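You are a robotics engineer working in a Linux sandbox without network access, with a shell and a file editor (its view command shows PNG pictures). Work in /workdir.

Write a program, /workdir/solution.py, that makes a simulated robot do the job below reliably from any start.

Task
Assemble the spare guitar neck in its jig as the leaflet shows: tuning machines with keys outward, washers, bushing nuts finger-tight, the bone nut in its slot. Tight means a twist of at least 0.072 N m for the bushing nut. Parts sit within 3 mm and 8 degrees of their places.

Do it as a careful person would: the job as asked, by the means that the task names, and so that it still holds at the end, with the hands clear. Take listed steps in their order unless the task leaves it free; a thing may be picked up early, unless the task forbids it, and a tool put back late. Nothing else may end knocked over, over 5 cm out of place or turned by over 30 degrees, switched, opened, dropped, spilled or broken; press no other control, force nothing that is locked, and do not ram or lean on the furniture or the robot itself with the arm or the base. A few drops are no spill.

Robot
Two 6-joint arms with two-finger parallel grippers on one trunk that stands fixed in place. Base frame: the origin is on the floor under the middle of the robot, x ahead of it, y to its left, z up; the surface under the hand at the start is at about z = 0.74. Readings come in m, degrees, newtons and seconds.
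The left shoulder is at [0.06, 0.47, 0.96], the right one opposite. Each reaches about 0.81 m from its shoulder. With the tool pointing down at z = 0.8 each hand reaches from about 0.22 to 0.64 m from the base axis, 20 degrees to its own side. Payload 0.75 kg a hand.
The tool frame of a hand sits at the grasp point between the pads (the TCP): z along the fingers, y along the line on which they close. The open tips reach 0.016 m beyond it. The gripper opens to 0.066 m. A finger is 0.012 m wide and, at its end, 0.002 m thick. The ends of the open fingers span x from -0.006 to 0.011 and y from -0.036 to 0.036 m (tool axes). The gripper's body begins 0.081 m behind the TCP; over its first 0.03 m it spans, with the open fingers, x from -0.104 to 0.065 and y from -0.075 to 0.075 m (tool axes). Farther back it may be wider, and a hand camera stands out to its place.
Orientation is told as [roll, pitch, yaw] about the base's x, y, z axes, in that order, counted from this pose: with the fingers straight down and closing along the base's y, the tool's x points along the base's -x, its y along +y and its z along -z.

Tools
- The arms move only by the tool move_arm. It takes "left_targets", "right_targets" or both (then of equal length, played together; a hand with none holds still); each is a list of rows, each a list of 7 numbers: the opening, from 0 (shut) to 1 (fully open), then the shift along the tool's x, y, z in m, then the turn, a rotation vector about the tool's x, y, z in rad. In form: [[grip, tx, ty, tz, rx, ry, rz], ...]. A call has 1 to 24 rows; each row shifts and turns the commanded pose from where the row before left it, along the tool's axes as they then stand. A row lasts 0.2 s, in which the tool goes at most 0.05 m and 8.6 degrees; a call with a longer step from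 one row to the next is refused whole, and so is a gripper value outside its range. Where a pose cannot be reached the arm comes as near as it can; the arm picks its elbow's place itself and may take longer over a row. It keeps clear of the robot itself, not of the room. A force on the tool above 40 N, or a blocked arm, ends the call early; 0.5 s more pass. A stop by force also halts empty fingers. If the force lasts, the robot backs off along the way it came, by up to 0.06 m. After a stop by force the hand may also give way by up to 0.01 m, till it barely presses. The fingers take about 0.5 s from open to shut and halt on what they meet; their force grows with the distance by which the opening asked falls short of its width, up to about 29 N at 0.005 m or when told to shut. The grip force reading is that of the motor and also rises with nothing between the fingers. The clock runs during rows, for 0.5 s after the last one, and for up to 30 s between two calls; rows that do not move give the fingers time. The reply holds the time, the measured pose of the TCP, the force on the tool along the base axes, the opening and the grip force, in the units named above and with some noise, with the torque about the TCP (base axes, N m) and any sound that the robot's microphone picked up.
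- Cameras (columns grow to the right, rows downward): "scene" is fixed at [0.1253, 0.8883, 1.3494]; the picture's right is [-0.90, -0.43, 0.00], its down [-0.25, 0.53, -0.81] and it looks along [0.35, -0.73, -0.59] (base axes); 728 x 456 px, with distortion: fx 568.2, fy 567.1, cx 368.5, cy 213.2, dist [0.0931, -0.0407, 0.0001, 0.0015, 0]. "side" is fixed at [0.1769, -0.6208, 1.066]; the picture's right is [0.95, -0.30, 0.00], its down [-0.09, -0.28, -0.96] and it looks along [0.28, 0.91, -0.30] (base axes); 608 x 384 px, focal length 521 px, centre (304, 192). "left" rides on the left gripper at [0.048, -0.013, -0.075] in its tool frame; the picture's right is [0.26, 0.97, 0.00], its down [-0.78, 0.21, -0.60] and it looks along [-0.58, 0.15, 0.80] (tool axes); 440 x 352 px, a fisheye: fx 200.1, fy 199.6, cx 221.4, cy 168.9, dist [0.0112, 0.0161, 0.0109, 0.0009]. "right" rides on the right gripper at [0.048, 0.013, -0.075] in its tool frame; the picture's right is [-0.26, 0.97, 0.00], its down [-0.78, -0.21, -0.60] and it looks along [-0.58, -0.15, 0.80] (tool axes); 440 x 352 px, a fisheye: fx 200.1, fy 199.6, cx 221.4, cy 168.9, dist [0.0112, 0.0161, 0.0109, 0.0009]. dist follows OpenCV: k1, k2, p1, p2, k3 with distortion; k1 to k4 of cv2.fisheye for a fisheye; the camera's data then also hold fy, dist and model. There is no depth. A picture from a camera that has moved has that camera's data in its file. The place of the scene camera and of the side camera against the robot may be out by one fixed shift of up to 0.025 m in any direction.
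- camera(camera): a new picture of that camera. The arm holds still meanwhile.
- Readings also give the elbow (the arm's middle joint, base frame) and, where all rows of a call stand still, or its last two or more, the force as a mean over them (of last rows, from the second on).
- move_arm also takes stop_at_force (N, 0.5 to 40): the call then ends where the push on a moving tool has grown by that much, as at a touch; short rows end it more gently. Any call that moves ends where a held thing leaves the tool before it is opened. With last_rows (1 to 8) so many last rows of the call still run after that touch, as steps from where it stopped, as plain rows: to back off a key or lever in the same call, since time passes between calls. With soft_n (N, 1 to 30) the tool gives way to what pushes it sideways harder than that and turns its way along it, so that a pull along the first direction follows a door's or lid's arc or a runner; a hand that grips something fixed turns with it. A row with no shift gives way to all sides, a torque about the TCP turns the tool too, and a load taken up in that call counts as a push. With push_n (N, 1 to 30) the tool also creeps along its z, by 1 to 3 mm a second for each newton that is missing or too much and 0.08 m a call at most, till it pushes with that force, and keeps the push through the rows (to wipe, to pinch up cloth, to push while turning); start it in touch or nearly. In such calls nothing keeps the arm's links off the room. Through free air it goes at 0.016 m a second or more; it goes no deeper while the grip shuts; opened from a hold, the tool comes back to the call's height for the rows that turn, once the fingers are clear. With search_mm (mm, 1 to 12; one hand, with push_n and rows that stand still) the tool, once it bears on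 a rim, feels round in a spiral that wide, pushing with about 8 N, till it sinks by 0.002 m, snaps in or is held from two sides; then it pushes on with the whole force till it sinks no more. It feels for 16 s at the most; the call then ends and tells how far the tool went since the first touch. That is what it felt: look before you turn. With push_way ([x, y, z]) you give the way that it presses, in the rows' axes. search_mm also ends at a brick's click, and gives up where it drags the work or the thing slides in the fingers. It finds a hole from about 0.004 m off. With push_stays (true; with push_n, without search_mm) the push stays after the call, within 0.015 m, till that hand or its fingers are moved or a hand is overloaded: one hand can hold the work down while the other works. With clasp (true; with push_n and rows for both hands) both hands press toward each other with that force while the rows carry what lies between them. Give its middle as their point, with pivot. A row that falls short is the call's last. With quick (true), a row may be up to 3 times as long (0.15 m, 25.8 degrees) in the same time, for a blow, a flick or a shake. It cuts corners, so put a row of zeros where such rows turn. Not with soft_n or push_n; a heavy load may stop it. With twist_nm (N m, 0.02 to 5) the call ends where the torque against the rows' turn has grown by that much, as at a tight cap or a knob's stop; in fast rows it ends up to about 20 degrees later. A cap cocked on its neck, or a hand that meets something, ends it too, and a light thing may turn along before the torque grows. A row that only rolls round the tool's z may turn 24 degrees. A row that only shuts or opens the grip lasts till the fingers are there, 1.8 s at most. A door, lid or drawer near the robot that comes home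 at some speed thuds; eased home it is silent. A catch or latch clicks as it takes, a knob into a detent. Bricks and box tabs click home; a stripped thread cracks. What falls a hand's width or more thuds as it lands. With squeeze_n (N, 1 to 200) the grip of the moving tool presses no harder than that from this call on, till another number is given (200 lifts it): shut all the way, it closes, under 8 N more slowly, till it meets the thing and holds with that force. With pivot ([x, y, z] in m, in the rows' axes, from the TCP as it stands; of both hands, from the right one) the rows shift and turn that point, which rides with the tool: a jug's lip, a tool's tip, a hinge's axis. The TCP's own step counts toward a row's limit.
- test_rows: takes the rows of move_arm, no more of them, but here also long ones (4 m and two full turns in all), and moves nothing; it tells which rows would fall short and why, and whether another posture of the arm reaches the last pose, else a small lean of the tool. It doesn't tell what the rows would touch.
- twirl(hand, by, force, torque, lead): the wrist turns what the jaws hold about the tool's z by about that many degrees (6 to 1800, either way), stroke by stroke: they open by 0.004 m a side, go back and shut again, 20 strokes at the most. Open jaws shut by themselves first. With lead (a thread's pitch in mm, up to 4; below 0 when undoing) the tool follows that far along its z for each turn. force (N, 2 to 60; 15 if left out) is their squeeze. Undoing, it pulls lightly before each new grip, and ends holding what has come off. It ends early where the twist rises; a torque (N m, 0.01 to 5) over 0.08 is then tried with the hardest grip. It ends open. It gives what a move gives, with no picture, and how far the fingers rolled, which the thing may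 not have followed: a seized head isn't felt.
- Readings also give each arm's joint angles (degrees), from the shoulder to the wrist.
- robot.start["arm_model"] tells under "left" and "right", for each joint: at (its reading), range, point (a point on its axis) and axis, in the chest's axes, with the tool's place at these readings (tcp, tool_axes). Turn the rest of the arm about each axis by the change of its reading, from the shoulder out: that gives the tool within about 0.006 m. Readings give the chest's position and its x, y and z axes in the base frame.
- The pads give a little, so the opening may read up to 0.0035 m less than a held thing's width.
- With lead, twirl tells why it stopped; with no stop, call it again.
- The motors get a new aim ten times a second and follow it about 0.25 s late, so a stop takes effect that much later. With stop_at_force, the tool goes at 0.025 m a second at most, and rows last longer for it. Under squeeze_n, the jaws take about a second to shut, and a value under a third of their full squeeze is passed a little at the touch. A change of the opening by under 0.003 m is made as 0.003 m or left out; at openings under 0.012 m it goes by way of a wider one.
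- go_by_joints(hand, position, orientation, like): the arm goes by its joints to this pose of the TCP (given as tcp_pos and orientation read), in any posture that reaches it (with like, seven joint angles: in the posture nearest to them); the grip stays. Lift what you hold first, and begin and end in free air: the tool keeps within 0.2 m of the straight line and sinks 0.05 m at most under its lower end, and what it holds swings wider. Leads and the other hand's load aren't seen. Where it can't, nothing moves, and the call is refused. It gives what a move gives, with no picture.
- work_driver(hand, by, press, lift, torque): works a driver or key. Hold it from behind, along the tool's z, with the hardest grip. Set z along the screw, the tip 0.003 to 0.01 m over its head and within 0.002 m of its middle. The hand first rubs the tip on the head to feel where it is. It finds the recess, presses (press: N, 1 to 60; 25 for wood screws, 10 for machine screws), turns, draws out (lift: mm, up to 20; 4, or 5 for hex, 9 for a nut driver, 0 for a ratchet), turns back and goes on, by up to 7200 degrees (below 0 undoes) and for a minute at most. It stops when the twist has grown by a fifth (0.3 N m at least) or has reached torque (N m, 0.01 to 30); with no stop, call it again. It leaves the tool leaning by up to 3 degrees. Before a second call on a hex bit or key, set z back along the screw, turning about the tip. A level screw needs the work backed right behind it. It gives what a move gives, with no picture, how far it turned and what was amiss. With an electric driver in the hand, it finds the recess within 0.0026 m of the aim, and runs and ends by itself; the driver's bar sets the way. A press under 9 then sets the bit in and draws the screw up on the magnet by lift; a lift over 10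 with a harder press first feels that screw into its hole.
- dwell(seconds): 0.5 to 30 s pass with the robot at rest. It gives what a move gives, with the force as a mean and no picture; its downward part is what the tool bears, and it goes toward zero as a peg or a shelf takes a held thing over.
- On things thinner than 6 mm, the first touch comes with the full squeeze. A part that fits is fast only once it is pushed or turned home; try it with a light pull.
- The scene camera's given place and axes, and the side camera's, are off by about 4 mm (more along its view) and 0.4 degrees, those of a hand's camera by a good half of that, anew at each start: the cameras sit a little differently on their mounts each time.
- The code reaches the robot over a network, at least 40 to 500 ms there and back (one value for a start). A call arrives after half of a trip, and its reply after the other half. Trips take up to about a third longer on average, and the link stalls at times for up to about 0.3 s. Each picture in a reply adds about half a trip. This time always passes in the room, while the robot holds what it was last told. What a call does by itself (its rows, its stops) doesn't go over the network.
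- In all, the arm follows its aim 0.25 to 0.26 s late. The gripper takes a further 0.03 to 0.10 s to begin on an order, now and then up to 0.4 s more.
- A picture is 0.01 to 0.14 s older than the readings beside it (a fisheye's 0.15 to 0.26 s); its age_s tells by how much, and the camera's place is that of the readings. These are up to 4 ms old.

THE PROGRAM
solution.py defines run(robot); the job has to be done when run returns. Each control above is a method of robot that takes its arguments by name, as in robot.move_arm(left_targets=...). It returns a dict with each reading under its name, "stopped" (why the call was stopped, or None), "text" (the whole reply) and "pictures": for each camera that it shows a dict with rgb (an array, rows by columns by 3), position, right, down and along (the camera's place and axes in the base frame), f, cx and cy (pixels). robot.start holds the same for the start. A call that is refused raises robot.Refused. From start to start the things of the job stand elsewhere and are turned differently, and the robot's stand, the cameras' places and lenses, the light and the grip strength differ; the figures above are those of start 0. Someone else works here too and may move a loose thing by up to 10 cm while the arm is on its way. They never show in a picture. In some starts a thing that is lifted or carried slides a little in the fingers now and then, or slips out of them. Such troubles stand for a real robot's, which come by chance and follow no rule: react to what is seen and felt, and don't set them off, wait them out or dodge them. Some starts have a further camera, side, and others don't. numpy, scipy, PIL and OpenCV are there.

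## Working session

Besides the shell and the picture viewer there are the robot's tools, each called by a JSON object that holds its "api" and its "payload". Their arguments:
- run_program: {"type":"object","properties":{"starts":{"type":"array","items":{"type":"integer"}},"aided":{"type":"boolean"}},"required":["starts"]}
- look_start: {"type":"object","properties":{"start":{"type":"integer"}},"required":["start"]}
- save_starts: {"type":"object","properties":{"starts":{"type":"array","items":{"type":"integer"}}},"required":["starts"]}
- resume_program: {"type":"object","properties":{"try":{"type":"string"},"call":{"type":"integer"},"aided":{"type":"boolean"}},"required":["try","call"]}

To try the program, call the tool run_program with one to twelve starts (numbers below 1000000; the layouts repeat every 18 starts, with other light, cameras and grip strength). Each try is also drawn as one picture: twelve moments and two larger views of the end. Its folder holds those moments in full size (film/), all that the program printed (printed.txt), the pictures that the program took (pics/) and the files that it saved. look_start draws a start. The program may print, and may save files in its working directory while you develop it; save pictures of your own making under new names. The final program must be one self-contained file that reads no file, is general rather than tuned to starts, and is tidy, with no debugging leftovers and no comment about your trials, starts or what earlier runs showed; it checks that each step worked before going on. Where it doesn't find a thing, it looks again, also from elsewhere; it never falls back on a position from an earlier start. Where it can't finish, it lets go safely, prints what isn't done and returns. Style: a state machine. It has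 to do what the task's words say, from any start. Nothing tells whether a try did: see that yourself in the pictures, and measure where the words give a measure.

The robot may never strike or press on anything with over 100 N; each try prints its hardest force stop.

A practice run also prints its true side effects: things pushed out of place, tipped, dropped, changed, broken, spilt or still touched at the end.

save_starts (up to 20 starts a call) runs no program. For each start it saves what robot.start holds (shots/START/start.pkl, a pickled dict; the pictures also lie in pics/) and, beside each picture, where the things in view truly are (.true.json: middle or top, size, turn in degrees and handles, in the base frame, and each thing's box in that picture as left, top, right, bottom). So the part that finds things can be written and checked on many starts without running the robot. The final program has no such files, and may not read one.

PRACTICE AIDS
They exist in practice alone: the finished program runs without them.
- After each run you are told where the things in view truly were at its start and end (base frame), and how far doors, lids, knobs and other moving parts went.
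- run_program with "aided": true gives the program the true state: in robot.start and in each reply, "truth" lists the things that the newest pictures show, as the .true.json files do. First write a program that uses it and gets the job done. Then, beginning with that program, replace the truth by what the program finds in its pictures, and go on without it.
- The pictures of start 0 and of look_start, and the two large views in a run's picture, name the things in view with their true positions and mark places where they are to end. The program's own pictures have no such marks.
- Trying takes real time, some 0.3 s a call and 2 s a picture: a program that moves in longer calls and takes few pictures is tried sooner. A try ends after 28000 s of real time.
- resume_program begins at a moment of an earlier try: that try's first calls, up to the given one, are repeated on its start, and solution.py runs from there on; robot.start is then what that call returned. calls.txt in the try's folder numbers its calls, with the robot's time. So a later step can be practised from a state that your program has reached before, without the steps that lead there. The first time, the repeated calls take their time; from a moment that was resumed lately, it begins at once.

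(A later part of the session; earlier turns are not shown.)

```bash
cd /workdir; cat src/a_geometry.py src/b_kit.py
```

```text
"""Assemble the spare guitar neck in its jig.

Lengths are in millimetres and poses are 4 x 4 matrices. The world frame is the jig's: its origin lies on the
table under the middle of the pocket plate, y points to the heel's cradle and z up.
"""
import copy
import functools
import itertools

import cv2
import numpy as np
from scipy.optimize import linear_sum_assignment
from scipy.spatial.transform import Rotation

X, Y, Z = np.eye(3)


class Trouble(Exception):
    """A step did not work out; it may be tried again."""


class Stopped(Trouble):
    """The robot ended a move early."""


# ---------------------------------------------------------------- poses

def shift(x=0.0, y=0.0, z=0.0):
    pose = np.eye(4)
    pose[:3, 3] = x, y, z
    return pose


def turn(axis, degrees):
    pose = np.eye(4)
    pose[:3, :3] = cv2.Rodrigues(np.radians(degrees) * np.asarray(axis, float))[0]
    return pose


def inverse(pose):
    result = np.eye(4)
    result[:3, :3] = pose[:3, :3].T
    result[:3, 3] = -pose[:3, 3] @ pose[:3, :3]
    return result


def carry(pose, points):
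    return np.asarray(points, float) @ pose[:3, :3].T + pose[:3, 3]


def nudge(pose, step):
    """Shift a pose and turn it about its own origin; the six numbers are along the outer axes."""
    result = pose.copy()
    result[:3, :3] = cv2.Rodrigues(np.asarray(step[3:], float))[0] @ pose[:3, :3]
    result[:3, 3] += step[:3]
    return result


def step_between(start, end):
    """The step with which nudge takes start to end."""
    return np.r_[end[:3, 3] - start[:3, 3], Rotation.from_matrix(end[:3, :3] @ start[:3, :3].T).as_rotvec()]


def heading(pose):
    return np.degrees(np.arctan2(pose[1, 0], pose[0, 0]))


def tilt_of(pose):
    return np.degrees(np.arccos(np.clip(pose[2, 2], -1, 1)))


def wrap(degrees, period=360.0):
    return (degrees + period / 2) % period - period / 2


def upright(x, y, z, yaw=0.0):
    return shift(x, y, z) @ turn(Z, yaw)


def pointing(yaw, lean):
    """A tool that points down and, by lean degrees, toward yaw. The fingers close across that way."""
    return turn(Z, yaw) @ turn(Y, 180 - lean)


def norm(vectors):
    return np.linalg.norm(vectors, axis=-1)


# ---------------------------------------------------------------- pictures

def sample(image, pixels, interpolation):
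    flat = np.asarray(pixels, np.float32).reshape(-1, 2)
    padded = np.resize(flat, (-(-len(flat) // 512), 512, 2))
    values = cv2.remap(image, padded, None, interpolation, borderMode=cv2.BORDER_REPLICATE)
    return values.reshape(-1, 3)[:len(flat)].reshape(np.shape(pixels)[:-1] + (3,))


class Picture:
    """One picture with its lens and the pose of its camera."""

    def __init__(self, data):
        self.image = np.asarray(data['rgb'], np.float32)
        self.focal = np.array([data['f'], data.get('fy', data['f'])])
        self.centre = np.array([data['cx'], data['cy']]) - 0.5
        self.fisheye = data.get('model') == 'fisheye'
        self.distortion = data.get('dist', [0.0] * 5)
        self.pose = shift(*1000 * np.array(data['position']))
        self.pose[:3, :3] = Rotation.from_matrix(np.array([data['right'], data['down'], data['along']]).T).as_matrix()
        rows, columns = np.indices(self.image.shape[:2])
        self.clear = np.hypot(columns - self.centre[0], rows - self.centre[1]) < (
            1.11 * self.focal[0] if self.fisheye else np.inf)
        self.gain = self._gain()

    @property
    def eye(self):
        return self.pose[:3, 3]

    def _gain(self):
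        """Logarithm of the exposure and colour cast, read off the pale table."""
        pixels = self.image[::3, ::3].reshape(-1, 3)
        logs = np.log(pixels + 8)
        warmth, light = logs[:, 0] - logs[:, 2], logs.mean(1)
        pale = (light > np.percentile(light, 60)) & (warmth > -0.1) & (warmth < 0.42) & (pixels.max(1) < 250)
        if pale.sum() < 100:
            return np.zeros(3)
        pale &= (warmth >= np.percentile(warmth[pale], 30)) & (light >= np.percentile(light[pale], 30))
        return np.median(logs[pale], 0) - COLOURS['table']

    def _bend(self, angle):
        k, square = self.distortion, angle * angle
        return 1 + square * (k[0] + square * (k[1] + square * (k[2] + square * k[3])))

    def project(self, points, pose=None):
        pose = self.pose if pose is None else pose
        local = (np.asarray(points, float) - pose[:3, 3]) @ pose[:3, :3]
        if self.fisheye:
            radius = norm(local[..., :2]) + 1e-9
            angle = np.arctan2(radius, local[..., 2])
            return local[..., :2] * (angle * self._bend(angle) / radius)[..., None] * self.focal + self.centre
        flat = np.clip(local[..., :2] / np.maximum(local[..., 2:], 1e-6), -1, 1)
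        square = (flat * flat).sum(-1, keepdims=True)
        return flat * (1 + square * (self.distortion[0] + square * self.distortion[1])) * self.focal + self.centre

    def rays(self, pixels):
        """Directions of sight through pixels of a hand's camera."""
        flat = (np.asarray(pixels, float) - self.centre) / self.focal
        radius = norm(flat) + 1e-9
        angle = radius
        for _ in range(5):
            angle = radius / self._bend(np.minimum(angle, 1.5))
        local = np.concatenate([flat * (np.sin(angle) / radius)[..., None], np.cos(angle)[..., None]], -1)
        return local @ self.pose[:3, :3].T

    def on_level(self, pixels, height):
        rays = self.rays(pixels)
        return self.eye + rays * ((height - self.eye[2]) / rays[..., 2:])

    def read(self, pixels):
        """Colours at pixels, in an array of their shape."""
        return np.maximum(sample(self.image, pixels, cv2.INTER_CUBIC), 0)

    def _tensor(self):
        logs = cv2.GaussianBlur(np.log(self.image + 30), (0, 0), 0.6)
        logs = cv2.resize(logs, None, fx=2, fy=2, interpolation=cv2.INTER_CUBIC)
        right, down = (cv2.Sobel(logs, -1, *order, scale=0.25) for order in ((1, 0), (0, 1)))
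        return np.stack([(right * right).mean(2), (right * down).mean(2), (down * down).mean(2)], -1)

    def clutter(self):
        """How strongly edges run in all directions near each pixel, as they do on a small part."""
        tensor = cv2.GaussianBlur(cv2.resize(self._tensor, None, fx=0.5, fy=0.5, interpolation=cv2.INTER_AREA), (0, 0), 3)
        right, both, down = tensor.transpose(2, 0, 1)
        return np.sqrt(np.maximum((right + down) / 2 - np.hypot((right - down) / 2, both), 0))

    def view_of(self, points):
        """How well the picture shows these points: the nearer and the steeper, the better."""
        rays = self.eye - points
        return self.shows(self.project(points)) * (rays[..., 2] / norm(rays)) ** 6 * (200 / norm(rays)) ** 2

    def edges(self, pixels):
        """Products of the slopes of brightness at pixels: right by right, right by down and down by down."""
        return sample(self._tensor, 2 * pixels + 0.5, cv2.INTER_LINEAR)

    def balance(self, colours):
        """Logarithms of colours, freed from exposure and cast."""
        return np.log(colours + 8) - self.gain

    def shows(self, pixels, border=3):
        height, width = self.clear.shape
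        columns, rows = np.rint(pixels[..., 0]).astype(int), np.rint(pixels[..., 1]).astype(int)
        inside = (columns >= border) & (columns < width - border) & (rows >= border) & (rows < height - border)
        return inside & self.clear[np.clip(rows, 0, height - 1), np.clip(columns, 0, width - 1)]

    def gradient(self, points, normals, pose=None):
        """How far the image of each point goes along its normal for a step of one mm along x, y and z."""
        pixels = self.project(points, pose)
        return np.stack([((self.project(points + 0.01 * axis, pose) - pixels) * normals).sum(-1) * 100
                         for axis in (X, Y, Z)], -1)


def colour_distance(logs, expected):
    """Squared distance of balanced colours, which forgives shade more than hue."""
    difference = logs - expected
    shade = difference.mean(-1)
    return ((difference - shade[..., None]) ** 2).sum(-1) / 0.16 ** 2 + (shade / 0.55) ** 2


def summit(values, index):
    """Where, between the samples, the peak near index lies in each row of values."""
    rows = np.arange(len(index))
    before, peak, after = values[rows, index - 1], values[rows, index], values[rows, index + 1]
    return index + np.clip(0.5 * (before - after) / np.minimum(before - 2 * peak + after, -1e-6), -1, 1)


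# ---------------------------------------------------------------- the kit's shapes

COLOURS = {name: np.log(np.array(rgb) + 8.0) for name, rgb in dict(
    table=(215, 205, 180), jig=(135, 90, 60), board=(180, 120, 65), plate=(58, 84, 138), maple=(238, 192, 118),
    rosewood=(78, 52, 46), felt=(36, 92, 52), hole=(60, 52, 48), plank=(125, 85, 45)).items()}

POSTS = [(x, y) for x in (23.0, -23.0) for y in (40.0, 0.0, -40.0)]
PLATE_TOP, POCKET_FLOOR, POCKET_HALF = 22.0, 19.4, 10.3
BOARD_TOP, PEG_SHOULDER, PEDESTAL = 7.7, 16.0, 15.3
REST_TOP = 22.0
HEAD_THICKNESS = 12.8
NECK_SEATED = shift(z=31.0)
SLOT, SLOT_FLOOR, LIP_TOP, FRETBOARD_TOP = (95.0, 100.3), 18.0, 21.2, 23.5


def rectangle(x0, x1, y0, y1):
    return np.array([[x0, y0], [x1, y0], [x1, y1], [x0, y1]], float)


def circle(radius, count=12):
    angles = np.arange(count) * 2 * np.pi / count
    return radius * np.c_[np.cos(angles), np.sin(angles)]


class Prism:
    """An upright convex prism; a pit is one that is cut into the top of its host."""

    def __init__(self, outline, bottom, top, material=None, edges='', host=None):
        self.outline, self.bottom, self.top = np.asarray(outline, float), bottom, top
        self.material, self.host = material, host
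        sides = np.roll(self.outline, -1, 0) - self.outline
        walls = np.c_[sides[:, 1], -sides[:, 0], np.zeros(len(sides))] / norm(sides)[:, None]
        self.normals = np.r_[[Z, -Z], walls]
        self.levels = np.r_[top, -bottom, (walls[:, :2] * self.outline).sum(1)]
        self.upper, self.lower = (np.c_[self.outline, np.full(len(sides), level)] for level in (top, bottom))
        pairs = {'t': (self.upper, np.roll(self.upper, -1, 0)), 'b': (self.lower, np.roll(self.lower, -1, 0)),
                 'v': (self.lower, self.upper)}
        self.edges = [edge for kind in edges for edge in zip(*pairs[kind])]

    def crossing(self, eye, rays):
        """Distance and face at which each ray enters, and the same where it leaves."""
        slope = rays @ self.normals.T
        distance = (self.levels - self.normals @ eye) / np.where(np.abs(slope) < 1e-12, 1e-12, slope)
        entries, exits = np.where(slope < 0, distance, -np.inf), np.where(slope >= 0, distance, np.inf)
        return entries.max(1), entries.argmax(1), exits.min(1), exits.argmin(1)


class Body:
    """A rigid thing made of prisms, with points strewn along the edges by which it is tracked.

    Its details count only as obstacles.
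    """

    def __init__(self, prisms, details=()):
        self.prisms, self.pose = prisms, np.eye(4)
        self.solids = [prism for prism in prisms if prism.host is None] + list(details)
        points, ways = [np.zeros((0, 3))], [np.zeros((0, 3))]
        for start, end in (edge for prism in prisms for edge in prism.edges):
            count = int(np.ceil(norm(end - start)))
            points.append(start + (end - start) * (np.arange(count)[:, None] + 0.5) / count)
            ways.append(np.tile((end - start) / count, (count, 1)))
        self.points, self.ways = np.concatenate(points), np.concatenate(ways)


def make_jig():
    plate = Prism(rectangle(-40, 40, -62, 62), 10, PLATE_TOP, 'plate', 'tbv')
    pocket = rectangle(-POCKET_HALF, POCKET_HALF, -POCKET_HALF, POCKET_HALF)
    return Body([Prism(rectangle(-42, 42, -79.8, 582.2), 0, 10, 'jig', 'tbv'), plate,
                 Prism(rectangle(-40, 40, 511, 560.5), 10, 29.4, 'felt', 'tbv'),
                 Prism(rectangle(-40, -32.7, 511, 560.5), 29.4, 42.6, 'jig', 'tbv'),
                 Prism(rectangle(32.7, 40, 511, 560.5), 29.4, 42.6, 'jig', 'tbv')]
                + [Prism(pocket + post, POCKET_FLOOR, PLATE_TOP, 'plate', 'tb', plate) for post in POSTS])


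def make_board():
    """The parts board with its brass pins, its stepped pegs and the bone nut's pedestal."""
    rows = np.arange(-75, 106, 36)
    return Body([Prism(rectangle(-40, 40, -145, 145), 0, BOARD_TOP, 'board', 'tbv')],
                [Prism(circle(radius, 8) + (x, y), BOARD_TOP, top) for y in rows
                 for x, radius, top in ((-20, 2.3, 16), (20, 5.5, PEG_SHOULDER), (20, 3.3, 21))]
                + [Prism(rectangle(-9, 9, -118, -108), BOARD_TOP, 15)])


def make_neck():
    """The neck's origin lies under the headstock, in the middle of its six holes."""
    half = [(25.5, -83.4), (38.2, -66.2), (38.8, -15), (37.3, 57.8), (21.8, 89.8)]
    head = Prism([(0, -90.2)] + half + [(-x, y) for x, y in half[::-1]], 0, HEAD_THICKNESS, 'maple', 'tb')
    fretboard = [(21, SLOT[1]), (27.7, 570.7), (-27.7, 570.7), (-21, SLOT[1])]
    shaft = [(21, 89.8)] + fretboard[1:3] + [(-21, 89.8)]
    return Body([head, Prism(fretboard, SLOT_FLOOR, FRETBOARD_TOP, 'rosewood', 't'), Prism(shaft, 6, SLOT_FLOOR, 'maple'),
                 Prism(rectangle(-21, 21, 91.5, SLOT[0]), SLOT_FLOOR, LIP_TOP, 'rosewood')])


def make_rest():
    return Body([Prism(rectangle(-33, 33, 60, 87), 0, REST_TOP, 'felt'),
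                 Prism(rectangle(-33, 33, 510, 540), 0, REST_TOP, 'felt'),
                 Prism(rectangle(-21, 21, 85, 515), 0, 6, 'plank')])


def clearance(points, room, bodies):
    """How much more room than they need the points have from the bodies, up to 10 mm."""
    least = 10.0
    for body in bodies:
        local = carry(inverse(body.pose), points)
        low, high = local.min(0) - 16, local.max(0) + 16
        for prism in body.solids:
            if (prism.upper.max(0) > low).all() and (prism.lower.min(0) < high).all():
                least = min(least, ((local @ prism.normals.T - prism.levels).max(1) - room).min())
    return least


def trace(bodies, eye, rays):
    """Number of the face that each ray meets (0 for the table), its colour and its distance."""
    distance = np.where(rays[:, 2] < -1e-3, eye[2] / np.maximum(-rays[:, 2], 1e-3), np.inf)
    face, colour = np.zeros(len(rays), int), np.tile(COLOURS['table'], (len(rays), 1))
    numbers = {}
    for body in bodies:
        local_eye, local_rays = carry(inverse(body.pose), eye), rays @ body.pose[:3, :3]
        for prism in body.prisms:
            numbers[prism] = number = 32 * (len(numbers) + 1)
            if prism.host is None:
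                near, entry, far, _ = prism.crossing(local_eye, local_rays)
                met = (near < far) & (near > 0) & (near < distance)
                distance[met], face[met] = near[met], number + entry[met]
                colour[met] = COLOURS[prism.material] - 0.45 * (entry[met, None] > 0)
            else:
                over = np.flatnonzero(face == numbers[prism.host])
                near, entry, far, way_out = prism.crossing(local_eye, local_rays[over])
                met = (near < far) & (entry == 0)
                face[over[met]] = number + way_out[met] * (prism.material != 'hole')
                colour[over[met]] = COLOURS[prism.material] - 0.2 - 0.6 * (way_out[met, None] > 1)
    return face, colour, distance


def visible_edges(picture, bodies, spacing=5.0, room=3.0):
    """Points on the bodies' edges that the picture should show well, with the colours on either side."""
    points = np.concatenate([carry(body.pose, body.points) for body in bodies])
    ways = np.concatenate([body.ways @ body.pose[:3, :3].T for body in bodies])
    owner = np.concatenate([np.full(len(body.points), index) for index, body in enumerate(bodies)])
    pixels = picture.project(points)
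    along = picture.project(points + ways) - pixels
    length = norm(along) + 1e-9
    chosen = np.diff(np.floor(np.cumsum(np.minimum(length, spacing)) / spacing), prepend=-1) > 0
    chosen &= picture.shows(pixels, 5)
    points, owner, pixels = points[chosen], owner[chosen], pixels[chosen]
    normals = along[chosen, ::-1] / length[chosen, None] * [-1, 1]
    across = np.array([-room, -room / 2, -0.15, 0.15, room / 2, room])
    rays = picture.rays(pixels[:, None] + across[:, None] * normals[:, None]).reshape(-1, 3)
    face, colour, distance = trace(bodies, picture.eye, rays)
    face, colour, distance = face.reshape(-1, 6), colour.reshape(-1, 6, 3), distance.reshape(-1, 6)
    good = (face[:, :3] == face[:, 2:3]).all(1) & (face[:, 3:] == face[:, 3:4]).all(1) & (face[:, 2] != face[:, 3])
    good &= np.abs(colour[:, 1] - colour[:, 4]).max(1) > 0.1
    good &= np.abs(distance[:, 2:4].min(1) - norm(points - picture.eye)) < 5
    return points[good], owner[good], pixels[good], normals[good], colour[good, 1], colour[good, 4]


def match_edges(picture, pixels, normals, before, after, reach):
    """How far along its normal each edge is found, and how much that is to be trusted."""
    across = np.arange(-reach - 3, reach + 3.01, 0.5)
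    line = pixels[:, None] + across[:, None] * normals[:, None]
    sideways = 1.5 * (normals[:, ::-1] * [1, -1])[:, None]
    profile = (picture.read(line - sideways) + picture.read(line) + picture.read(line + sideways)) / 3
    logs = picture.balance(profile)

    def mean(values, offsets):
        return sum(values[:, 6 + offset:len(across) - 6 + offset] for offset in offsets) / len(offsets)

    first, second = mean(logs, (-5, -4, -3)), mean(logs, (3, 4, 5))
    likeness = np.exp(-0.25 * (colour_distance(first, before[:, None]) + colour_distance(second, after[:, None])))
    change = (after - before)[:, None]
    likeness *= np.clip(((second - first) * change).sum(2) / (change ** 2).sum(2) / 0.6, 0, 1)
    way = np.exp(after) - np.exp(before)
    slope = ((mean(profile, (1, 2)) - mean(profile, (-2, -1))) * (way / norm(way)[:, None])[:, None]).sum(2)
    inner, places = slope[:, 1:-1], across[7:-7]
    peaks = (inner > slope[:, :-2]) & (inner >= slope[:, 2:]) & (inner > 4)
    score = peaks * likeness[:, 1:-1] * np.sqrt(np.maximum(inner, 0)) * np.exp(-0.5 * (places / (0.8 * reach)) ** 2)
    best, rows = score.argmax(1) + 1, np.arange(len(pixels))
    trust = np.minimum(1, 2 * likeness[rows, best]) * np.clip(slope[rows, best] / 25, 0.1, 1)
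    trust *= (score.max(1) > 0) & (likeness[rows, best] > 0.12)
    return across[6] + 0.5 * summit(slope, best), trust


def align(picture, bodies, covariance):
    """Move the camera and the bodies, whose steps have this covariance, till their edges lie on the picture's.

    Returns the steps, the information that the picture gave on them and the share of each body's edges that fit.
    """
    starts = [picture.pose] + [body.pose for body in bodies]
    prior = np.linalg.inv(covariance + 1e-12 * np.eye(len(covariance)))
    steps, reach, rounds = np.zeros(len(prior)), None, 0
    while rounds < 2:
        points, owner, pixels, normals, before, after = visible_edges(picture, bodies)
        if len(points) < 12:
            return steps, 0 * prior, [(0, 0)] * len(bodies)
        slope = picture.gradient(points, normals)
        jacobian = np.hstack([-slope, -np.cross(points - picture.eye, slope)]
                             + [np.c_[slope, np.cross(points - body.pose[:3, 3], slope)] * (owner == index)[:, None]
                                for index, body in enumerate(bodies)])
        spread = np.percentile(np.sqrt(((jacobian @ covariance) * jacobian).sum(1)), 90)
        reach = np.clip(round(3 * spread), 3, 30) if reach is None else max(round(0.6 * reach), 3)
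        rounds += reach == 3
        found, trust = match_edges(picture, pixels, normals, before, after, reach)
        change = np.zeros(len(prior))
        for scale in np.geomspace(reach, max(0.5, reach / 6), 8):
            weights = trust / (1 + ((found - jacobian @ change) / scale) ** 2) ** 2 / scale ** 2
            information = jacobian.T @ (jacobian * weights[:, None])
            change = np.linalg.solve(information + prior, jacobian.T @ (weights * found) - prior @ steps)
        steps = steps + change
        for index, thing in enumerate([picture] + bodies):
            thing.pose = nudge(starts[index], steps[6 * index:6 * index + 6])
    fits = (trust > 0) & (np.abs(found - jacobian @ change) < 0.8)
    return steps, information, [(fits[owner == index].sum(), (owner == index).sum()) for index in range(len(bodies))]


def likeness_map(pictures, points, material):
    """How much the pictures show a material's colour at these points."""
    sums, weights = 0.3 * 0.02, 0.02
    for picture in pictures:
        pixels = picture.project(points)
        weight = picture.view_of(points) if picture.fisheye else picture.shows(pixels)
        sums = sums + weight * np.exp(-0.25 * colour_distance(picture.balance(picture.read(pixels)), COLOURS[material]))
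        weights = weights + weight
    return (sums / weights).astype(np.float32)


def table_grid(area, cell):
    return np.stack(np.meshgrid(np.arange(area[0], area[1], cell), np.arange(area[2], area[3], cell), [0.0],
                                indexing='ij'), -1)[:, :, 0]


def search_body(pictures, body, level, area, yaws, taken=(), cell=4.0):
    """Slide and turn the colours of a body's top faces over the pictures, past the places that other bodies take.

    Returns the score and the pose of the best place.
    """
    grid = table_grid(area, cell)
    solids = sorted((prism for prism in body.prisms if prism.host is None and prism.edges), key=lambda prism: prism.top)
    free = surface(grid, taken) == 0
    layers = [likeness_map(pictures, grid, 'table')]
    layers += [likeness_map(pictures, grid + (level + prism.top) * Z, prism.material) * free for prism in solids]
    corners = np.concatenate([prism.upper for prism in solids])
    middle = (corners.min(0) + corners.max(0)) / 2 * [1, 1, 0]

    def best_place(yaw):
        pose = turn(Z, yaw) @ shift(*-middle)
        half = np.ceil(np.abs(carry(pose, corners)[:, :2]).max(0) / cell).astype(int) + 4
        labels = np.zeros(2 * half + 1, np.uint8)
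        for index, prism in enumerate(solids):
            outline = np.rint(16 * (carry(pose, prism.upper)[:, :2] / cell + half)[:, ::-1]).astype(np.int32)
            cv2.fillConvexPoly(labels, outline, index + 1, shift=4)
        masks = [(labels == 0) & (cv2.dilate(labels, np.ones((7, 7))) > 0)]
        masks += [labels == index + 1 for index in range(len(solids))]
        shares, score = np.sqrt([mask.sum() for mask in masks]), 1.0
        for layer, mask, share in zip(layers, masks, shares):
            mean = cv2.filter2D(layer, -1, mask.astype(np.float32) / max(share ** 2, 1), borderType=cv2.BORDER_CONSTANT)
            score = score * (np.maximum(mean, 0) + 0.02) ** (share / shares.sum())
        return float(score.max()), shift(*grid[np.unravel_index(score.argmax(), score.shape)] + level * Z) @ pose

    rough = max(map(best_place, yaws), key=lambda entry: entry[0])
    return max(map(best_place, heading(rough[1]) + np.arange(-3, 3.1, 0.5)), key=lambda entry: entry[0])


def surface(points, bodies):
    """Height of the bodies' tops, or of the table, under these points."""
    heights = np.zeros(np.shape(points)[:-1])
    for body in bodies:
        local = carry(inverse(body.pose), points)
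        for prism in body.prisms:
            if prism.host is None:
                inside = (local @ prism.normals[2:].T - prism.levels[2:]).max(-1) < 0
                heights = np.maximum(heights, inside * (body.pose[2, 3] + prism.top))
    return heights
```

```bash
cd /workdir; cat src/c_hand.py
```

```text
# ---------------------------------------------------------------- the arms' and hands' build

SIDES = {'left': -1, 'right': 1}
UPPER_ARM, FOREARM, HAND_LENGTH = np.array([60.0, 0.0, 300.0]), 300.0, 199.5
JOINT_RANGE = np.radians([(-170, 170), (-100, 68), (20, 155), (-80, 80), (17, 118), (-164, 164)])
FULL_OPENING = 66.0
TIP_Z, TIP_X = 15.8, (-1.5, 8.3)
TIP = np.array([np.mean(TIP_X), 0.0, TIP_Z])
HAND_CORNERS = np.array([(-104, 0, -81), (65, 0, -81), (0, -75, -81), (0, 75, -81), (0, 0, 0)], float)
DOWN = pointing(0, 0)


def shoulder(side):
    return np.array([60.0, -470.0 * SIDES[side], 960.0])


def links(side, joints):
    """Poses of the six links in the base frame, each with its origin on its joint's axis."""
    angles = np.degrees(joints)
    frames = [shift(*shoulder(side)) @ turn(Z, angles[0])]
    for offset, axis, angle in zip((0 * Z, UPPER_ARM, FOREARM * Z, 0 * Z, 0 * Z), (Y, Y, Z, Y, Z), angles[1:]):
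        frames.append(frames[-1] @ shift(*offset) @ turn(axis, angle))
    return frames


def forward(side, joints):
    return links(side, joints)[-1] @ shift(z=HAND_LENGTH)


def backward(side, pose):
    """Joint angles for a tool pose in the base frame, with the arm stretched out where it is too far."""
    wrist = pose[:3, 3] - HAND_LENGTH * pose[:3, 2] - shoulder(side)
    upper, crook = norm(UPPER_ARM), np.arctan2(UPPER_ARM[0], UPPER_ARM[2])
    bend = np.arccos(np.clip((wrist @ wrist - upper ** 2 - FOREARM ** 2) / (2 * upper * FOREARM), -1, 1))
    swing = np.arctan2(wrist[1], wrist[0])
    lift = np.arctan2(norm(wrist[:2]), wrist[2]) - np.arctan2(FOREARM * np.sin(bend), upper + FOREARM * np.cos(bend))
    rest = (turn(Z, np.degrees(swing)) @ turn(Y, np.degrees(lift + bend)))[:3, :3].T @ pose[:3, :3]
    return np.array([swing, lift - crook, bend + crook, np.arctan2(rest[1, 2], rest[0, 2]),
                     np.arccos(np.clip(rest[2, 2], -1, 1)), np.arctan2(rest[2, 1], -rest[2, 0])])


def weight_torques(side, joints, load):
    """What the arm's own weight and a load in kg put on each joint, in N m."""
    frames = links(side, joints)
    masses = [(1, 0.8, 0.65 * UPPER_ARM), (2, 0.75, 0.55 * FOREARM * Z), (5, 0.9, np.array([-10.0, 0, 80])),
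              (5, load, HAND_LENGTH * Z)]
    torques = np.zeros(6)
    for link, mass, centre in masses:
        place = carry(frames[link], centre)
        for joint in range(1, link + 1):
            lever, axis = place - frames[joint][:3, 3], frames[joint][:3, 2 if joint in (3, 5) else 1]
            torques[joint] += 9.81e-3 * mass * (lever[0] * axis[1] - lever[1] * axis[0])
    return torques


def finger_point(sign, opening, depth, front, outer):
    """A point on one of a finger's four long edges, depth behind its tip, in tool axes."""
    depth = np.asarray(depth, float)
    x = TIP_X[1] + 0.197 * depth if front else TIP_X[0] - 0.36 * depth
    y = opening / 2 + (2 + 0.44 * depth if outer else 0.1 * depth)
    return np.stack([x, sign * y, TIP_Z - depth], -1)


def finger_outline(opening):
    """Points along the fingers' outline as the hand's own camera sees it, and directions that keep the finger on the right."""
    points, ways = [], []
    share = np.linspace(0.12, 0.88, 12)[:, None]
    for sign in (-1, 1):
        for start, end in ((finger_point(sign, opening, 0, True, False), finger_point(sign, opening, 0, False, False)),
                           finger_point(sign, opening, (0, 45), False, False),
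                           finger_point(sign, opening, (22, 0), True, True)):
            points.append(start + (end - start) * share)
            ways.append(np.tile(sign * (start - end) / norm(end - start), (len(share), 1)))
    return np.concatenate(points), np.concatenate(ways)


def hide_fingers(picture, tool, opening):
    """Mark the part of a hand's picture that its own fingers cover."""
    covered = np.zeros(picture.clear.shape, np.uint8)
    for sign in (-1, 1):
        wedge = np.concatenate([finger_point(sign, opening, np.linspace(0, 100, 12), front, outer)
                                for front in (True, False) for outer in (True, False)])
        knuckle = [(x, sign * (opening / 2 + y), z) for x, z in ((20, -32), (24, -40), (24, -90)) for y in (4, 18, 30)]
        for points in (wedge[wedge[:, 2] > -35], wedge[wedge[:, 2] < -25], knuckle):
            pixels = np.rint(picture.project(carry(tool, points))).astype(np.int32)
            cv2.fillConvexPoly(covered, cv2.convexHull(pixels), 1)
    picture.clear &= cv2.dilate(covered, np.ones((5, 5))) == 0


@functools.lru_cache(64)
def hand_points(side, opening):
    """Points on the outside of the hand, in tool axes, and the room that each needs."""
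    depths = np.r_[0:16:2, 16:100:5]
    points = [finger_point(sign, opening, depths, front, outer) * share
              + finger_point(sign, opening, depths, not front, outer) * (1 - share)
              for sign in (-1, 1) for outer in (True, False) for front, share in ((True, 1), (True, 0.5), (False, 1))]
    lens = 13 * SIDES[side]
    for x, y, z in (((20, 30), (-opening / 2 - 32, opening / 2 + 32), (-60, -30)), ((-25, 25), (-75, 75), (-125, -81)),
                    ((-104, -55), (-24, 24), (-125, -81)), ((33, 65), (lens - 17, lens + 17), (-105, -70))):
        ticks = [np.linspace(low, high, int((high - low) / 9) + 2) for low, high in (x, y, z)]
        box = np.stack(np.meshgrid(*ticks), -1).reshape(-1, 3)
        points.append(box[((box == box.min(0)) | (box == box.max(0))).any(1)])
    points = np.concatenate(points)
    return points, np.clip((TIP_Z - points[:, 2]) / 12, 0, 6)


# ---------------------------------------------------------------- where the hands truly are

class Calibration:
    """Kalman filter for the errors of both arms and for the poses of the things that are tracked.

    Each arm has offsets and sag at its joints, a shifted base, a shifted camera and a small local error, which
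    fades as the arm goes away from where it last took a picture.
    """

    OFFSET, SAG, BASE, MOUNT, LOCAL = (slice(6 * index, 6 * index + 6) for index in range(5))
    SPREAD = np.r_[np.radians([0.4, 0.7, 0.7, 1.2, 2.5, 3.5]), np.radians([1e-3, 0.05, 0.1, 0.5, 0.5, 0.5]),
                   6, 3, 3, np.radians([0.3, 0.3, 0.3]), 2.5, 2.5, 2.5, np.radians([0.25, 0.25, 0.25]),
                   0.35, 0.35, 0.35, np.radians([0.09, 0.09, 0.09])]

    def __init__(self, start, bodies):
        self.bodies, self.base = bodies, shift(z=-740)
        self.errors = {side: np.zeros(30) for side in SIDES}
        self.rows = {'left': slice(0, 30), 'right': slice(30, 60)}
        self.last_look = {side: np.zeros(6) for side in SIDES}
        self.loads = {side: 0.0 for side in SIDES}
        self.mounts = {side: inverse(read_pose(start, side)) @ Picture(start['pictures'][side]).pose for side in SIDES}
        self.covariance = np.diag(np.r_[self.SPREAD, self.SPREAD, np.zeros(6 * len(bodies))] ** 2)

    def set_origin(self, origin):
        """Make a roughly known pose the origin of the world."""
        self.base = inverse(origin) @ self.base
        for axis, spread in ((0, 30), (1, 30), (2, 5), (5, np.radians(5))):
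            common = np.zeros(len(self.covariance))
            for side in SIDES:
                step = spread * np.eye(6)[axis]
                common[self.rows[side]][self.BASE] = step + np.r_[np.cross(step[3:], self._root(side)[:3, 3]), 0, 0, 0]
            self.covariance += np.outer(common, common)

    def loosen(self, body, spread):
        """Forget what was learnt of a body's pose; it is now known to this spread in mm and degrees."""
        rows = 60 + 6 * self.bodies.index(body) + np.arange(6)
        self.covariance[rows], self.covariance[:, rows] = 0, 0
        self.covariance[rows, rows] = np.r_[spread[:3], np.radians(spread[3:])] ** 2

    def shoulder(self, side):
        return self._root(side)[:3, 3] + self.errors[side][self.BASE][:3]

    def _root(self, side):
        return self.base @ shift(*shoulder(side))

    def _stand(self, side, errors):
        return nudge(self._root(side), errors[self.BASE]) @ shift(*-shoulder(side))

    def to_base(self, side):
        return inverse(self._stand(side, self.errors[side]))

    def torques(self, side, joints):
        return weight_torques(side, joints, self.loads[side])

    def _fading(self, side, joints):
        return np.exp(-norm(joints - self.last_look[side]) / 0.6)

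    def tool(self, side, joints, errors=None, torques=None):
        """True pose of the tool when the joints read thus."""
        errors = self.errors[side] if errors is None else errors
        torques = self.torques(side, joints) if torques is None else torques
        true_joints = joints + errors[self.OFFSET] + errors[self.SAG] * torques
        return nudge(self._stand(side, errors) @ forward(side, true_joints),
                     errors[self.LOCAL] * self._fading(side, joints))

    def joints(self, side, pose, exact=True):
        """What the joints read when the tool truly has this pose."""
        errors, to_base = self.errors[side], self.to_base(side)
        joints = backward(side, to_base @ pose) - errors[self.OFFSET]
        if exact:
            sag = errors[self.SAG] * self.torques(side, joints)
            local = errors[self.LOCAL] * self._fading(side, joints - sag)
            joints = backward(side, to_base @ nudge(pose, -local)) - errors[self.OFFSET] - sag
        return joints

    def mount(self, side, errors=None):
        return nudge(self.mounts[side], (self.errors[side] if errors is None else errors)[self.MOUNT])

    def camera(self, side, joints, errors=None, torques=None):
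        return self.tool(side, joints, errors, torques) @ self.mount(side, errors)

    def _camera_jacobian(self, side, joints):
        torques = self.torques(side, joints)
        now = self.camera(side, joints, None, torques)
        jacobian = np.zeros((6, len(self.covariance)))
        for index, step in enumerate(np.diag(1e-3 * self.SPREAD)):
            moved = self.camera(side, joints, self.errors[side] + step, torques)
            jacobian[:, self.rows[side].start + index] = step_between(now, moved) / step[index]
        return jacobian

    def _correct(self, change):
        for side in SIDES:
            self.errors[side] = self.errors[side] + change[self.rows[side]]

    def _sharpen(self, jacobian, information):
        across = self.covariance @ jacobian.T
        gain = np.linalg.solve(np.eye(len(jacobian)) + information @ jacobian @ across, information)
        self.covariance = self.covariance - across @ gain @ across.T
        self.covariance = (self.covariance + self.covariance.T) / 2

    def _arrive(self, side, joints, strain):
        """Let the local error fade on the way to a new picture; strain widens it for a loaded arm."""
        rows = np.arange(len(self.covariance))[self.rows[side]][self.LOCAL]
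        fading = 0.0 if strain > 1 else 0.97 * self._fading(side, joints)
        self.errors[side][self.LOCAL] *= fading
        self.covariance[rows] *= fading
        self.covariance[:, rows] *= fading
        self.covariance[rows, rows] += (1 - fading ** 2) * (strain * self.SPREAD[self.LOCAL]) ** 2
        self.last_look[side] = joints

    def absorb_points(self, picture, points, pixels, spread):
        """Learn from points of the world that a hand's picture shows at these pixels."""
        side, joints = picture.side, picture.joints
        self._arrive(side, joints, 1)
        camera = self._camera_jacobian(side, joints)
        picture.pose = self.camera(side, joints)
        slopes = np.concatenate([picture.gradient(points, axis) for axis in np.eye(2)])
        levers = np.tile(points - picture.eye, (2, 1))
        jacobian = -np.c_[slopes, np.cross(levers, slopes)] @ camera
        self._sharpen(jacobian, np.eye(len(jacobian)) / spread ** 2)
        self._correct(self.covariance @ jacobian.T @ (pixels - picture.project(points)).T.ravel() / spread ** 2)
        picture.pose = self.camera(side, joints)

    def absorb_edges(self, picture, bodies, strain=1.0):
        """Learn from the edges of these bodies in a hand's picture. Returns how many fit and were due, by body."""
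        side, joints = picture.side, picture.joints
        self._arrive(side, joints, strain)
        identity = np.eye(len(self.covariance))
        jacobian = np.concatenate([self._camera_jacobian(side, joints)]
                                  + [identity[60 + 6 * self.bodies.index(body):][:6] for body in bodies])
        covariance = jacobian @ self.covariance @ jacobian.T + 1e-12 * np.eye(len(jacobian))
        picture.pose, starts = self.camera(side, joints), [body.pose for body in bodies]
        steps, information, fits = align(picture, bodies, covariance)
        fitting, due = np.sum(fits, 0)
        if fitting < max(25, 0.35 * due):
            for body, start in zip(bodies, starts):
                body.pose = start
            picture.pose = self.camera(side, joints)
            return {}
        gain = self.covariance @ jacobian.T @ np.linalg.inv(covariance)
        self._correct(gain @ steps)
        for _ in range(2):
            self._correct(gain[:, :6] @ step_between(self.camera(side, joints), picture.pose))
        self._sharpen(jacobian, information / 4)
        return dict(zip(bodies, fits))

    def absorb_fingers(self, side, views):
        """Learn how the camera sits against the fingers from pictures of them."""
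        mount, prior = self.mount(side), np.diag(self.SPREAD[self.MOUNT] ** -2.0)
        steps = np.zeros(6)
        for reach in (12, 8, 5, 3, 2, 2):
            pose, rows, found = nudge(mount, steps), [], []
            for picture in views:
                points, ways = finger_outline(picture.opening)
                pixels = picture.project(points, pose)
                along = picture.project(points + 0.1 * ways, pose) - pixels
                normals = along[:, ::-1] * [-1, 1] / norm(along)[:, None]
                across = np.arange(-reach - 1, reach + 1.01, 0.25)
                light = picture.read(pixels[:, None] + across[:, None] * normals[:, None]).mean(2)
                slope = (light[:, :-6] - light[:, 6:]) * (light[:, 6:] < 110)
                best = slope[:, 1:-1].argmax(1) + 1
                sharp = slope.max(1) > 30
                gradient = picture.gradient(points, normals, pose)
                rows.append(-np.c_[gradient, np.cross(points - pose[:3, 3], gradient)][sharp])
                found.append((across[3] + 0.25 * summit(slope, best))[sharp])
            rows, found, change = np.concatenate(rows), np.concatenate(found), np.zeros(6)
            for scale in np.geomspace(reach, reach / 5, 6):
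                weights = 1 / (1 + ((found - rows @ change) / scale) ** 2) ** 2 / scale ** 2
                information = rows.T @ (rows * weights[:, None])
                change = np.linalg.solve(information + prior, rows.T @ (weights * found) - prior @ steps)
            steps = steps + change
        if (np.abs(found - rows @ change) < 0.5).sum() < 25 * len(views):
            return False
        jacobian = np.eye(len(self.covariance))[self.rows[side]][self.MOUNT]
        across = self.covariance @ jacobian.T
        self._correct(across @ np.linalg.solve(jacobian @ across, steps))
        self._sharpen(jacobian, information / (2 * len(views)))
        return True


def read_pose(reply, side):
    pose = shift(*1000 * np.array(reply[side + '_tcp_pos']))
    pose[:3, :3] = Rotation.from_euler('xyz', reply[side + '_orientation'], degrees=True).as_matrix() @ DOWN[:3, :3]
    return pose
```

```bash
cd /workdir; cat src/d_arm.py
```

```text
# ---------------------------------------------------------------- moving an arm

SAFE_HEIGHT, APPROACH = 80.0, 15.0
SHORTEST_REACH, LONGEST_REACH = 140.0, 597.0
GAZE = np.array([-0.2, 0.0, 0.98])
ROW_SHIFT, ROW_TURN = 42.0, np.radians(7.8)


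class Friction:
    """How far each joint comes to rest from its command, by its load and the way it last went; learnt as it goes."""

    def __init__(self):
        self.terms = np.radians([(0, 0, -0.28, 0), (0, 0.14, -0.28, -0.058), (0, 0.14, -0.3, -0.058),
                                 (0, 0.7, -0.2, 0), (0, 0.7, -0.22, 0), (0, 0.7, -0.35, 0)])
        spreads = np.radians([(0.1, 0, 0.1, 0)] + [(0.2, 0.02, 0.15, 0.015)] * 2 + [(0.1, 0.3, 0.1, 0.1)] * 3)
        self.covariance = np.array([np.diag(spread ** 2) for spread in spreads])

    @staticmethod
    def _features(torques, ways):
        return np.c_[np.ones(6), torques, ways, ways * np.abs(torques)]

    def lag(self, torques, ways):
        return (self.terms * self._features(torques, ways)).sum(1)

    def learn(self, torques, ways, lag, moved):
        surprise = np.clip(lag - self.lag(torques, ways), -0.006, 0.006)
        for joint, features in enumerate(self._features(torques, ways)):
            if moved[joint]:
                covariance = self.covariance[joint] + np.diag(np.radians([0.02, 0, 0.01, 0]) ** 2)
                gain = covariance @ features / (features @ covariance @ features + np.radians(0.08) ** 2)
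                self.terms[joint] += gain * surprise[joint]
                self.covariance[joint] = covariance - np.outer(gain, features @ covariance)


class Arm:
    """One arm, moved by the true pose of its tool in the world."""

    SLACK = np.radians([0.02, 0.02, 0.04, 0.12, 0.1, 0.2])
    RAMP = np.radians([0.3, 0.3, 0.5, 0.6, 0.6, 1.0])

    def __init__(self, robot, side, calibration):
        self.robot, self.side, self.calibration = robot, side, calibration
        self.friction, self.ways = Friction(), np.zeros(6)
        self.command, self.grip = read_pose(robot.start, side), 1.0
        self.load_depth, self.calls = 0.0, 0
        self._note(robot.start)

    def _note(self, reply):
        self.reply = reply
        self.aimed = self.joints = backward(self.side, read_pose(reply, self.side))
        self.opening = 1000 * reply[self.side + '_gripper_width']
        self.grip_force = reply[self.side + '_gripper_force']

    @property
    def pose(self):
        return self.calibration.tool(self.side, self.joints)

    def reaches(self, pose):
        if self.stretch(pose) > LONGEST_REACH:
            return False
        corners = carry(self.calibration.to_base(self.side) @ pose, HAND_CORNERS) - shoulder(self.side)
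        in_stand = (corners @ (1, 0, 0.6) < 43) & (corners[:, 2] < -92)
        if in_stand.any() or norm(corners[:, :2]).min() < SHORTEST_REACH:
            return False
        joints = self.calibration.joints(self.side, pose, exact=False)
        return bool((joints > JOINT_RANGE[:, 0]).all() and (joints < JOINT_RANGE[:, 1]).all())

    def stretch(self, pose):
        """Distance from the shoulder to the wrist."""
        return norm(pose[:3, 3] - HAND_LENGTH * pose[:3, 2] - self.calibration.shoulder(self.side))

    def bearing(self, point):
        """Direction from the shoulder to a point, seen from above."""
        way = np.asarray(point)[:2] - self.calibration.shoulder(self.side)[:2]
        return np.degrees(np.arctan2(way[1], way[0]))

    def least_lean(self, poses_for):
        """The smallest lean of the tool with which it reaches all the poses that poses_for gives for that lean."""
        return next((lean for lean in range(0, 46, 2) if all(map(self.reaches, poses_for(lean)))), np.inf)

    def within_reach(self, pose):
        """The pose, drawn toward the shoulder as far as the arm's length asks."""
        excess = max(self.stretch(pose) - LONGEST_REACH, 0.0)
        way = pose[:3, 3] - HAND_LENGTH * pose[:3, 2] - self.calibration.shoulder(self.side)
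        return shift(*-1.05 * excess * way[:2] / norm(way[:2])) @ pose

    def rows_to(self, commands, opening=None):
        """Rows that take the command through these joint angles, split where a step is too long."""
        self.grip = self.grip if opening is None else opening / FULL_OPENING
        rows = []
        for joints in commands:
            start, goal = backward(self.side, self.command), forward(self.side, joints)
            step = step_between(self.command, goal)
            count = int(max(norm(step[:3]) / ROW_SHIFT, norm(step[3:]) / ROW_TURN)) + 1
            for index in range(1, count + 1):
                pose = goal if index == count else forward(self.side, start + (joints - start) * index / count)
                step = step_between(np.eye(4), inverse(self.command) @ pose)
                rows.append([self.grip, *map(float, step[:3] / 1000), *map(float, step[3:])])
                self.command = pose
        return rows

    def still(self, count):
        return [[self.grip, 0.0, 0.0, 0.0, 0.0, 0.0, 0.0]] * count

    def send(self, rows, **options):
        for first in range(0, len(rows), 24):
            self.calls += 1
            self._note(self.robot.move_arm(**{self.side + '_targets': rows[first:first + 24]}, **options))
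            if self.reply['stopped']:
                reason = self.reply['stopped']
                self.stay()
                raise Stopped(reason)

    def stay(self):
        """Command the arm to remain where it is, without pressing on anything."""
        self.ways = np.zeros(6)
        lag = self.friction.lag(self.calibration.torques(self.side, self.joints), self.ways)
        try:
            self.anchor(forward(self.side, self.joints - lag))
        except self.robot.Refused:
            self.command = read_pose(self.reply, self.side)

    def anchor(self, command):
        """Give the robot the command in absolute terms, so that both sides agree on it."""
        angles = Rotation.from_matrix(command[:3, :3] @ DOWN[:3, :3].T).as_euler('xyz', degrees=True)
        self._note(self.robot.go_by_joints(hand=self.side, position=[float(value) for value in command[:3, 3] / 1000],
                                           orientation=[float(angle) for angle in angles],
                                           like=self.reply[self.side + '_joint angles']))
        self.command, self.calls = command, 0

    def commands_for(self, path, onward=False):
        """Commands under which the joints, with their sag and friction, read as on this path.

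        On an onward move, joints that keep their direction also keep the lag that they have.
        """
        held, commands = self.aimed, []
        rest = held - backward(self.side, self.command) - self.friction.lag(self.calibration.torques(self.side, held), self.ways)
        for joints in path:
            change = joints - held
            steady = (change * self.ways > 0) & (onward | (rest == 0))
            moving = steady | (np.abs(change) > self.SLACK)
            self.ways = np.where(moving, np.sign(change), self.ways)
            held, rest = np.where(moving, joints, held), np.where(moving & ~steady, 0.0, rest)
            commands.append(held - self.friction.lag(self.calibration.torques(self.side, held), self.ways) - rest)
        return commands

    def follow(self, path, opening=None, free=True, pause=1, lead=0, **options):
        """Take the joints along a path, lead rows after the fingers. A move through free air teaches the friction."""
        before, rows = self.joints, self.rows_to(self.commands_for(path), opening)
        self.send(self.still(lead) + rows + self.still(pause), **options)
        if free:
            self._learn(before)
        else:
            self.aimed = path[-1]

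    def _learn(self, before):
        self.friction.learn(self.calibration.torques(self.side, self.joints), self.ways,
                            self.joints - backward(self.side, self.command),
                            (self.joints - before) * self.ways > 3 * self.SLACK)

    def line(self, start, end, pace=30.0):
        """Joint angles along a straight line between two poses, pace mm apart at the most."""
        step = step_between(start, end)
        count = int(max(norm(step[:3]) / pace, norm(step[3:]) / np.radians(pace / 4.5))) + 1
        return [self.calibration.joints(self.side, self.within_reach(nudge(start, step * index / count)))
                for index in range(1, count + 1)]

    def eased(self, path):
        """The path with a slow end, which makes the joints come to rest alike each time."""
        change = path[-1] - (path[-2] if len(path) > 1 else self.aimed)
        ramp = np.clip(change, -self.RAMP, self.RAMP)
        return path[:-1] + [path[-1] - ramp * share for share in (1, 2 / 3, 1 / 3, 0)]

    def slide(self, pose, opening=None, pace=30.0):
        self.follow(self.eased(self.line(self.calibration.tool(self.side, self.aimed), pose, pace)), opening)

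    def work(self, poses, opening=None, pace=4.0, **options):
        """Aim the tool along poses while it touches something; the soft joints press by what it falls short."""
        starts = [self.calibration.tool(self.side, self.aimed)] + poses[:-1]
        path = [joints for start, end in zip(starts, poses) for joints in self.line(start, end, pace)]
        self.follow(path, opening, False, **options)

    def sink(self, pose, pace=2.0):
        """Go on slowly, straight down from a landing."""
        path = self.line(shift(z=(self.pose - pose)[2, 3]) @ pose, pose, pace)
        self.send(self.rows_to(self.commands_for(path, onward=True)) + self.still(1))

    def standoff(self, pose, height=APPROACH, point=TIP):
        """A pose above this one, turned about a point of the tool so that every joint has to move on the way down.

        Joints that have just moved some way come to rest most alike.
        """
        centre = carry(pose, point)
        axis = carry(turn(Z, self.bearing(centre)), (1, -1, 1))
        return shift(*centre + height * Z) @ turn(axis, 0.2 * height) @ shift(*-centre) @ pose

    def glide(self, pose, free=True):
        """A short move, which the robot makes in one smooth sweep."""
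        before, commands = self.joints, self.commands_for([self.calibration.joints(self.side, pose)])
        try:
            self.anchor(forward(self.side, commands[0]))
            self.send(self.still(1))
        except self.robot.Refused:
            self.send(self.rows_to(commands) + self.still(1))
        if free:
            self._learn(before)

    def approach(self, pose, point=TIP):
        """Come to rest just above a pose, with every joint already on its way there."""
        if self.stretch(pose) > LONGEST_REACH + 6:
            raise Trouble(f'the {self.side} arm does not reach that far')
        first = self.standoff(pose, APPROACH, point)
        if norm(step_between(self.pose, first) * [1, 1, 1, 200, 200, 200]) > 5:
            self.glide(first)
        self.glide(self.standoff(pose, APPROACH / 2, point))

    def land(self, pose, tolerance=0.7, press=0.0, tries=4):
        """Come down on a pose from above, anew till the readings put the fingertips within tolerance.

        With press, the tool aims that much deeper, so as to be sure to touch what lies there.
        """
        aim = shift(z=-press) @ pose
        for attempt in range(tries):
            self.approach(aim)
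            self.glide(aim, free=False)
            miss = carry(self.pose, TIP) - carry(pose, TIP)
            if norm([miss[0], miss[1], 0.5 * (miss[2] - np.clip(miss[2], -press, 0))]) < tolerance * (1 + attempt / 4):
                break
            aim = shift(*-0.4 * np.clip(miss, -2, 2) * [1, 1, not press and miss[2] < 2]) @ aim
        return miss

    def aloft(self, pose):
        """The pose, raised till the hand and its load pass over everything on the table."""
        lowest = carry(pose, hand_points(self.side, self.opening)[0])[:, 2].min()
        lowest = min(lowest, carry(pose, TIP)[2] - self.load_depth)
        return self.within_reach(shift(z=max(SAFE_HEIGHT - lowest, 0.0)) @ pose)

    def travel(self, pose, opening=None, pace=36.0):
        """Go up, across at a safe height and down to a pose."""
        if self.calls > 12 and norm(self.aloft(self.pose)[:3, 3] - self.pose[:3, 3]) < 1:
            self.anchor(self.command)
        start, end = self.aloft(self.pose), self.aloft(pose)
        path = self.line(self.pose, start, pace) if start[2, 3] > self.pose[2, 3] + 1 else []
        first, last = (self.calibration.joints(self.side, each) for each in (start, end))
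        count = int(max(norm(end[:3, 3] - start[:3, 3]) / pace, np.abs(last - first).max() / np.radians(pace / 5))) + 1
        for index in range(1, count + 1):
            between = self.calibration.tool(self.side, first + (last - first) * index / count)
            path.append(self.calibration.joints(self.side, self.aloft(between)))
        if end[2, 3] > pose[2, 3] + 1:
            path += self.line(end, pose, pace * 0.6)
        self.follow(self.eased(path), opening)

    def bear(self, mass):
        """From now on the hand carries this mass in kg."""
        self.calibration.loads[self.side] = mass
        self.ways = np.zeros(6)

    def vantage(self, point, distance, yaw):
        """A pose from which the camera sees a point between the fingers, as steeply and as near that yaw as it can."""
        turned = wrap(self.bearing(point) - yaw)
        for _, share, lean in sorted((abs(lean + 8) + 0.4 * abs(share * turned), share, lean)
                                     for share in (0, 0.5, 1) for lean in range(-24, 49, 4)):
            tool = pointing(yaw + share * turned, lean)
            pose = shift(*point - carry(tool, self.calibration.mount(self.side)[:3, 3] + distance * GAZE)) @ tool
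            if self.reaches(pose) and self.aloft(pose)[2, 3] < pose[2, 3] + 15:
                return self.aloft(pose)
        return None

    def watch(self, point, distance, yaw, opening=FULL_OPENING):
        """Take the camera to see a point; tells whether it could."""
        pose = self.vantage(np.asarray(point, float), distance, yaw)
        if pose is not None:
            self.travel(pose, opening)
        return pose is not None

    def set_opening(self, opening, **options):
        self.grip = opening / FULL_OPENING
        self.send(self.still(3), **options)

    def picture(self):
        picture = Picture(self.robot.camera(camera=self.side)['pictures'][self.side])
        picture.side, picture.joints, picture.opening = self.side, self.joints, self.opening
        picture.pose = self.calibration.camera(self.side, self.joints)
        hide_fingers(picture, self.pose, self.opening)
        return picture
```

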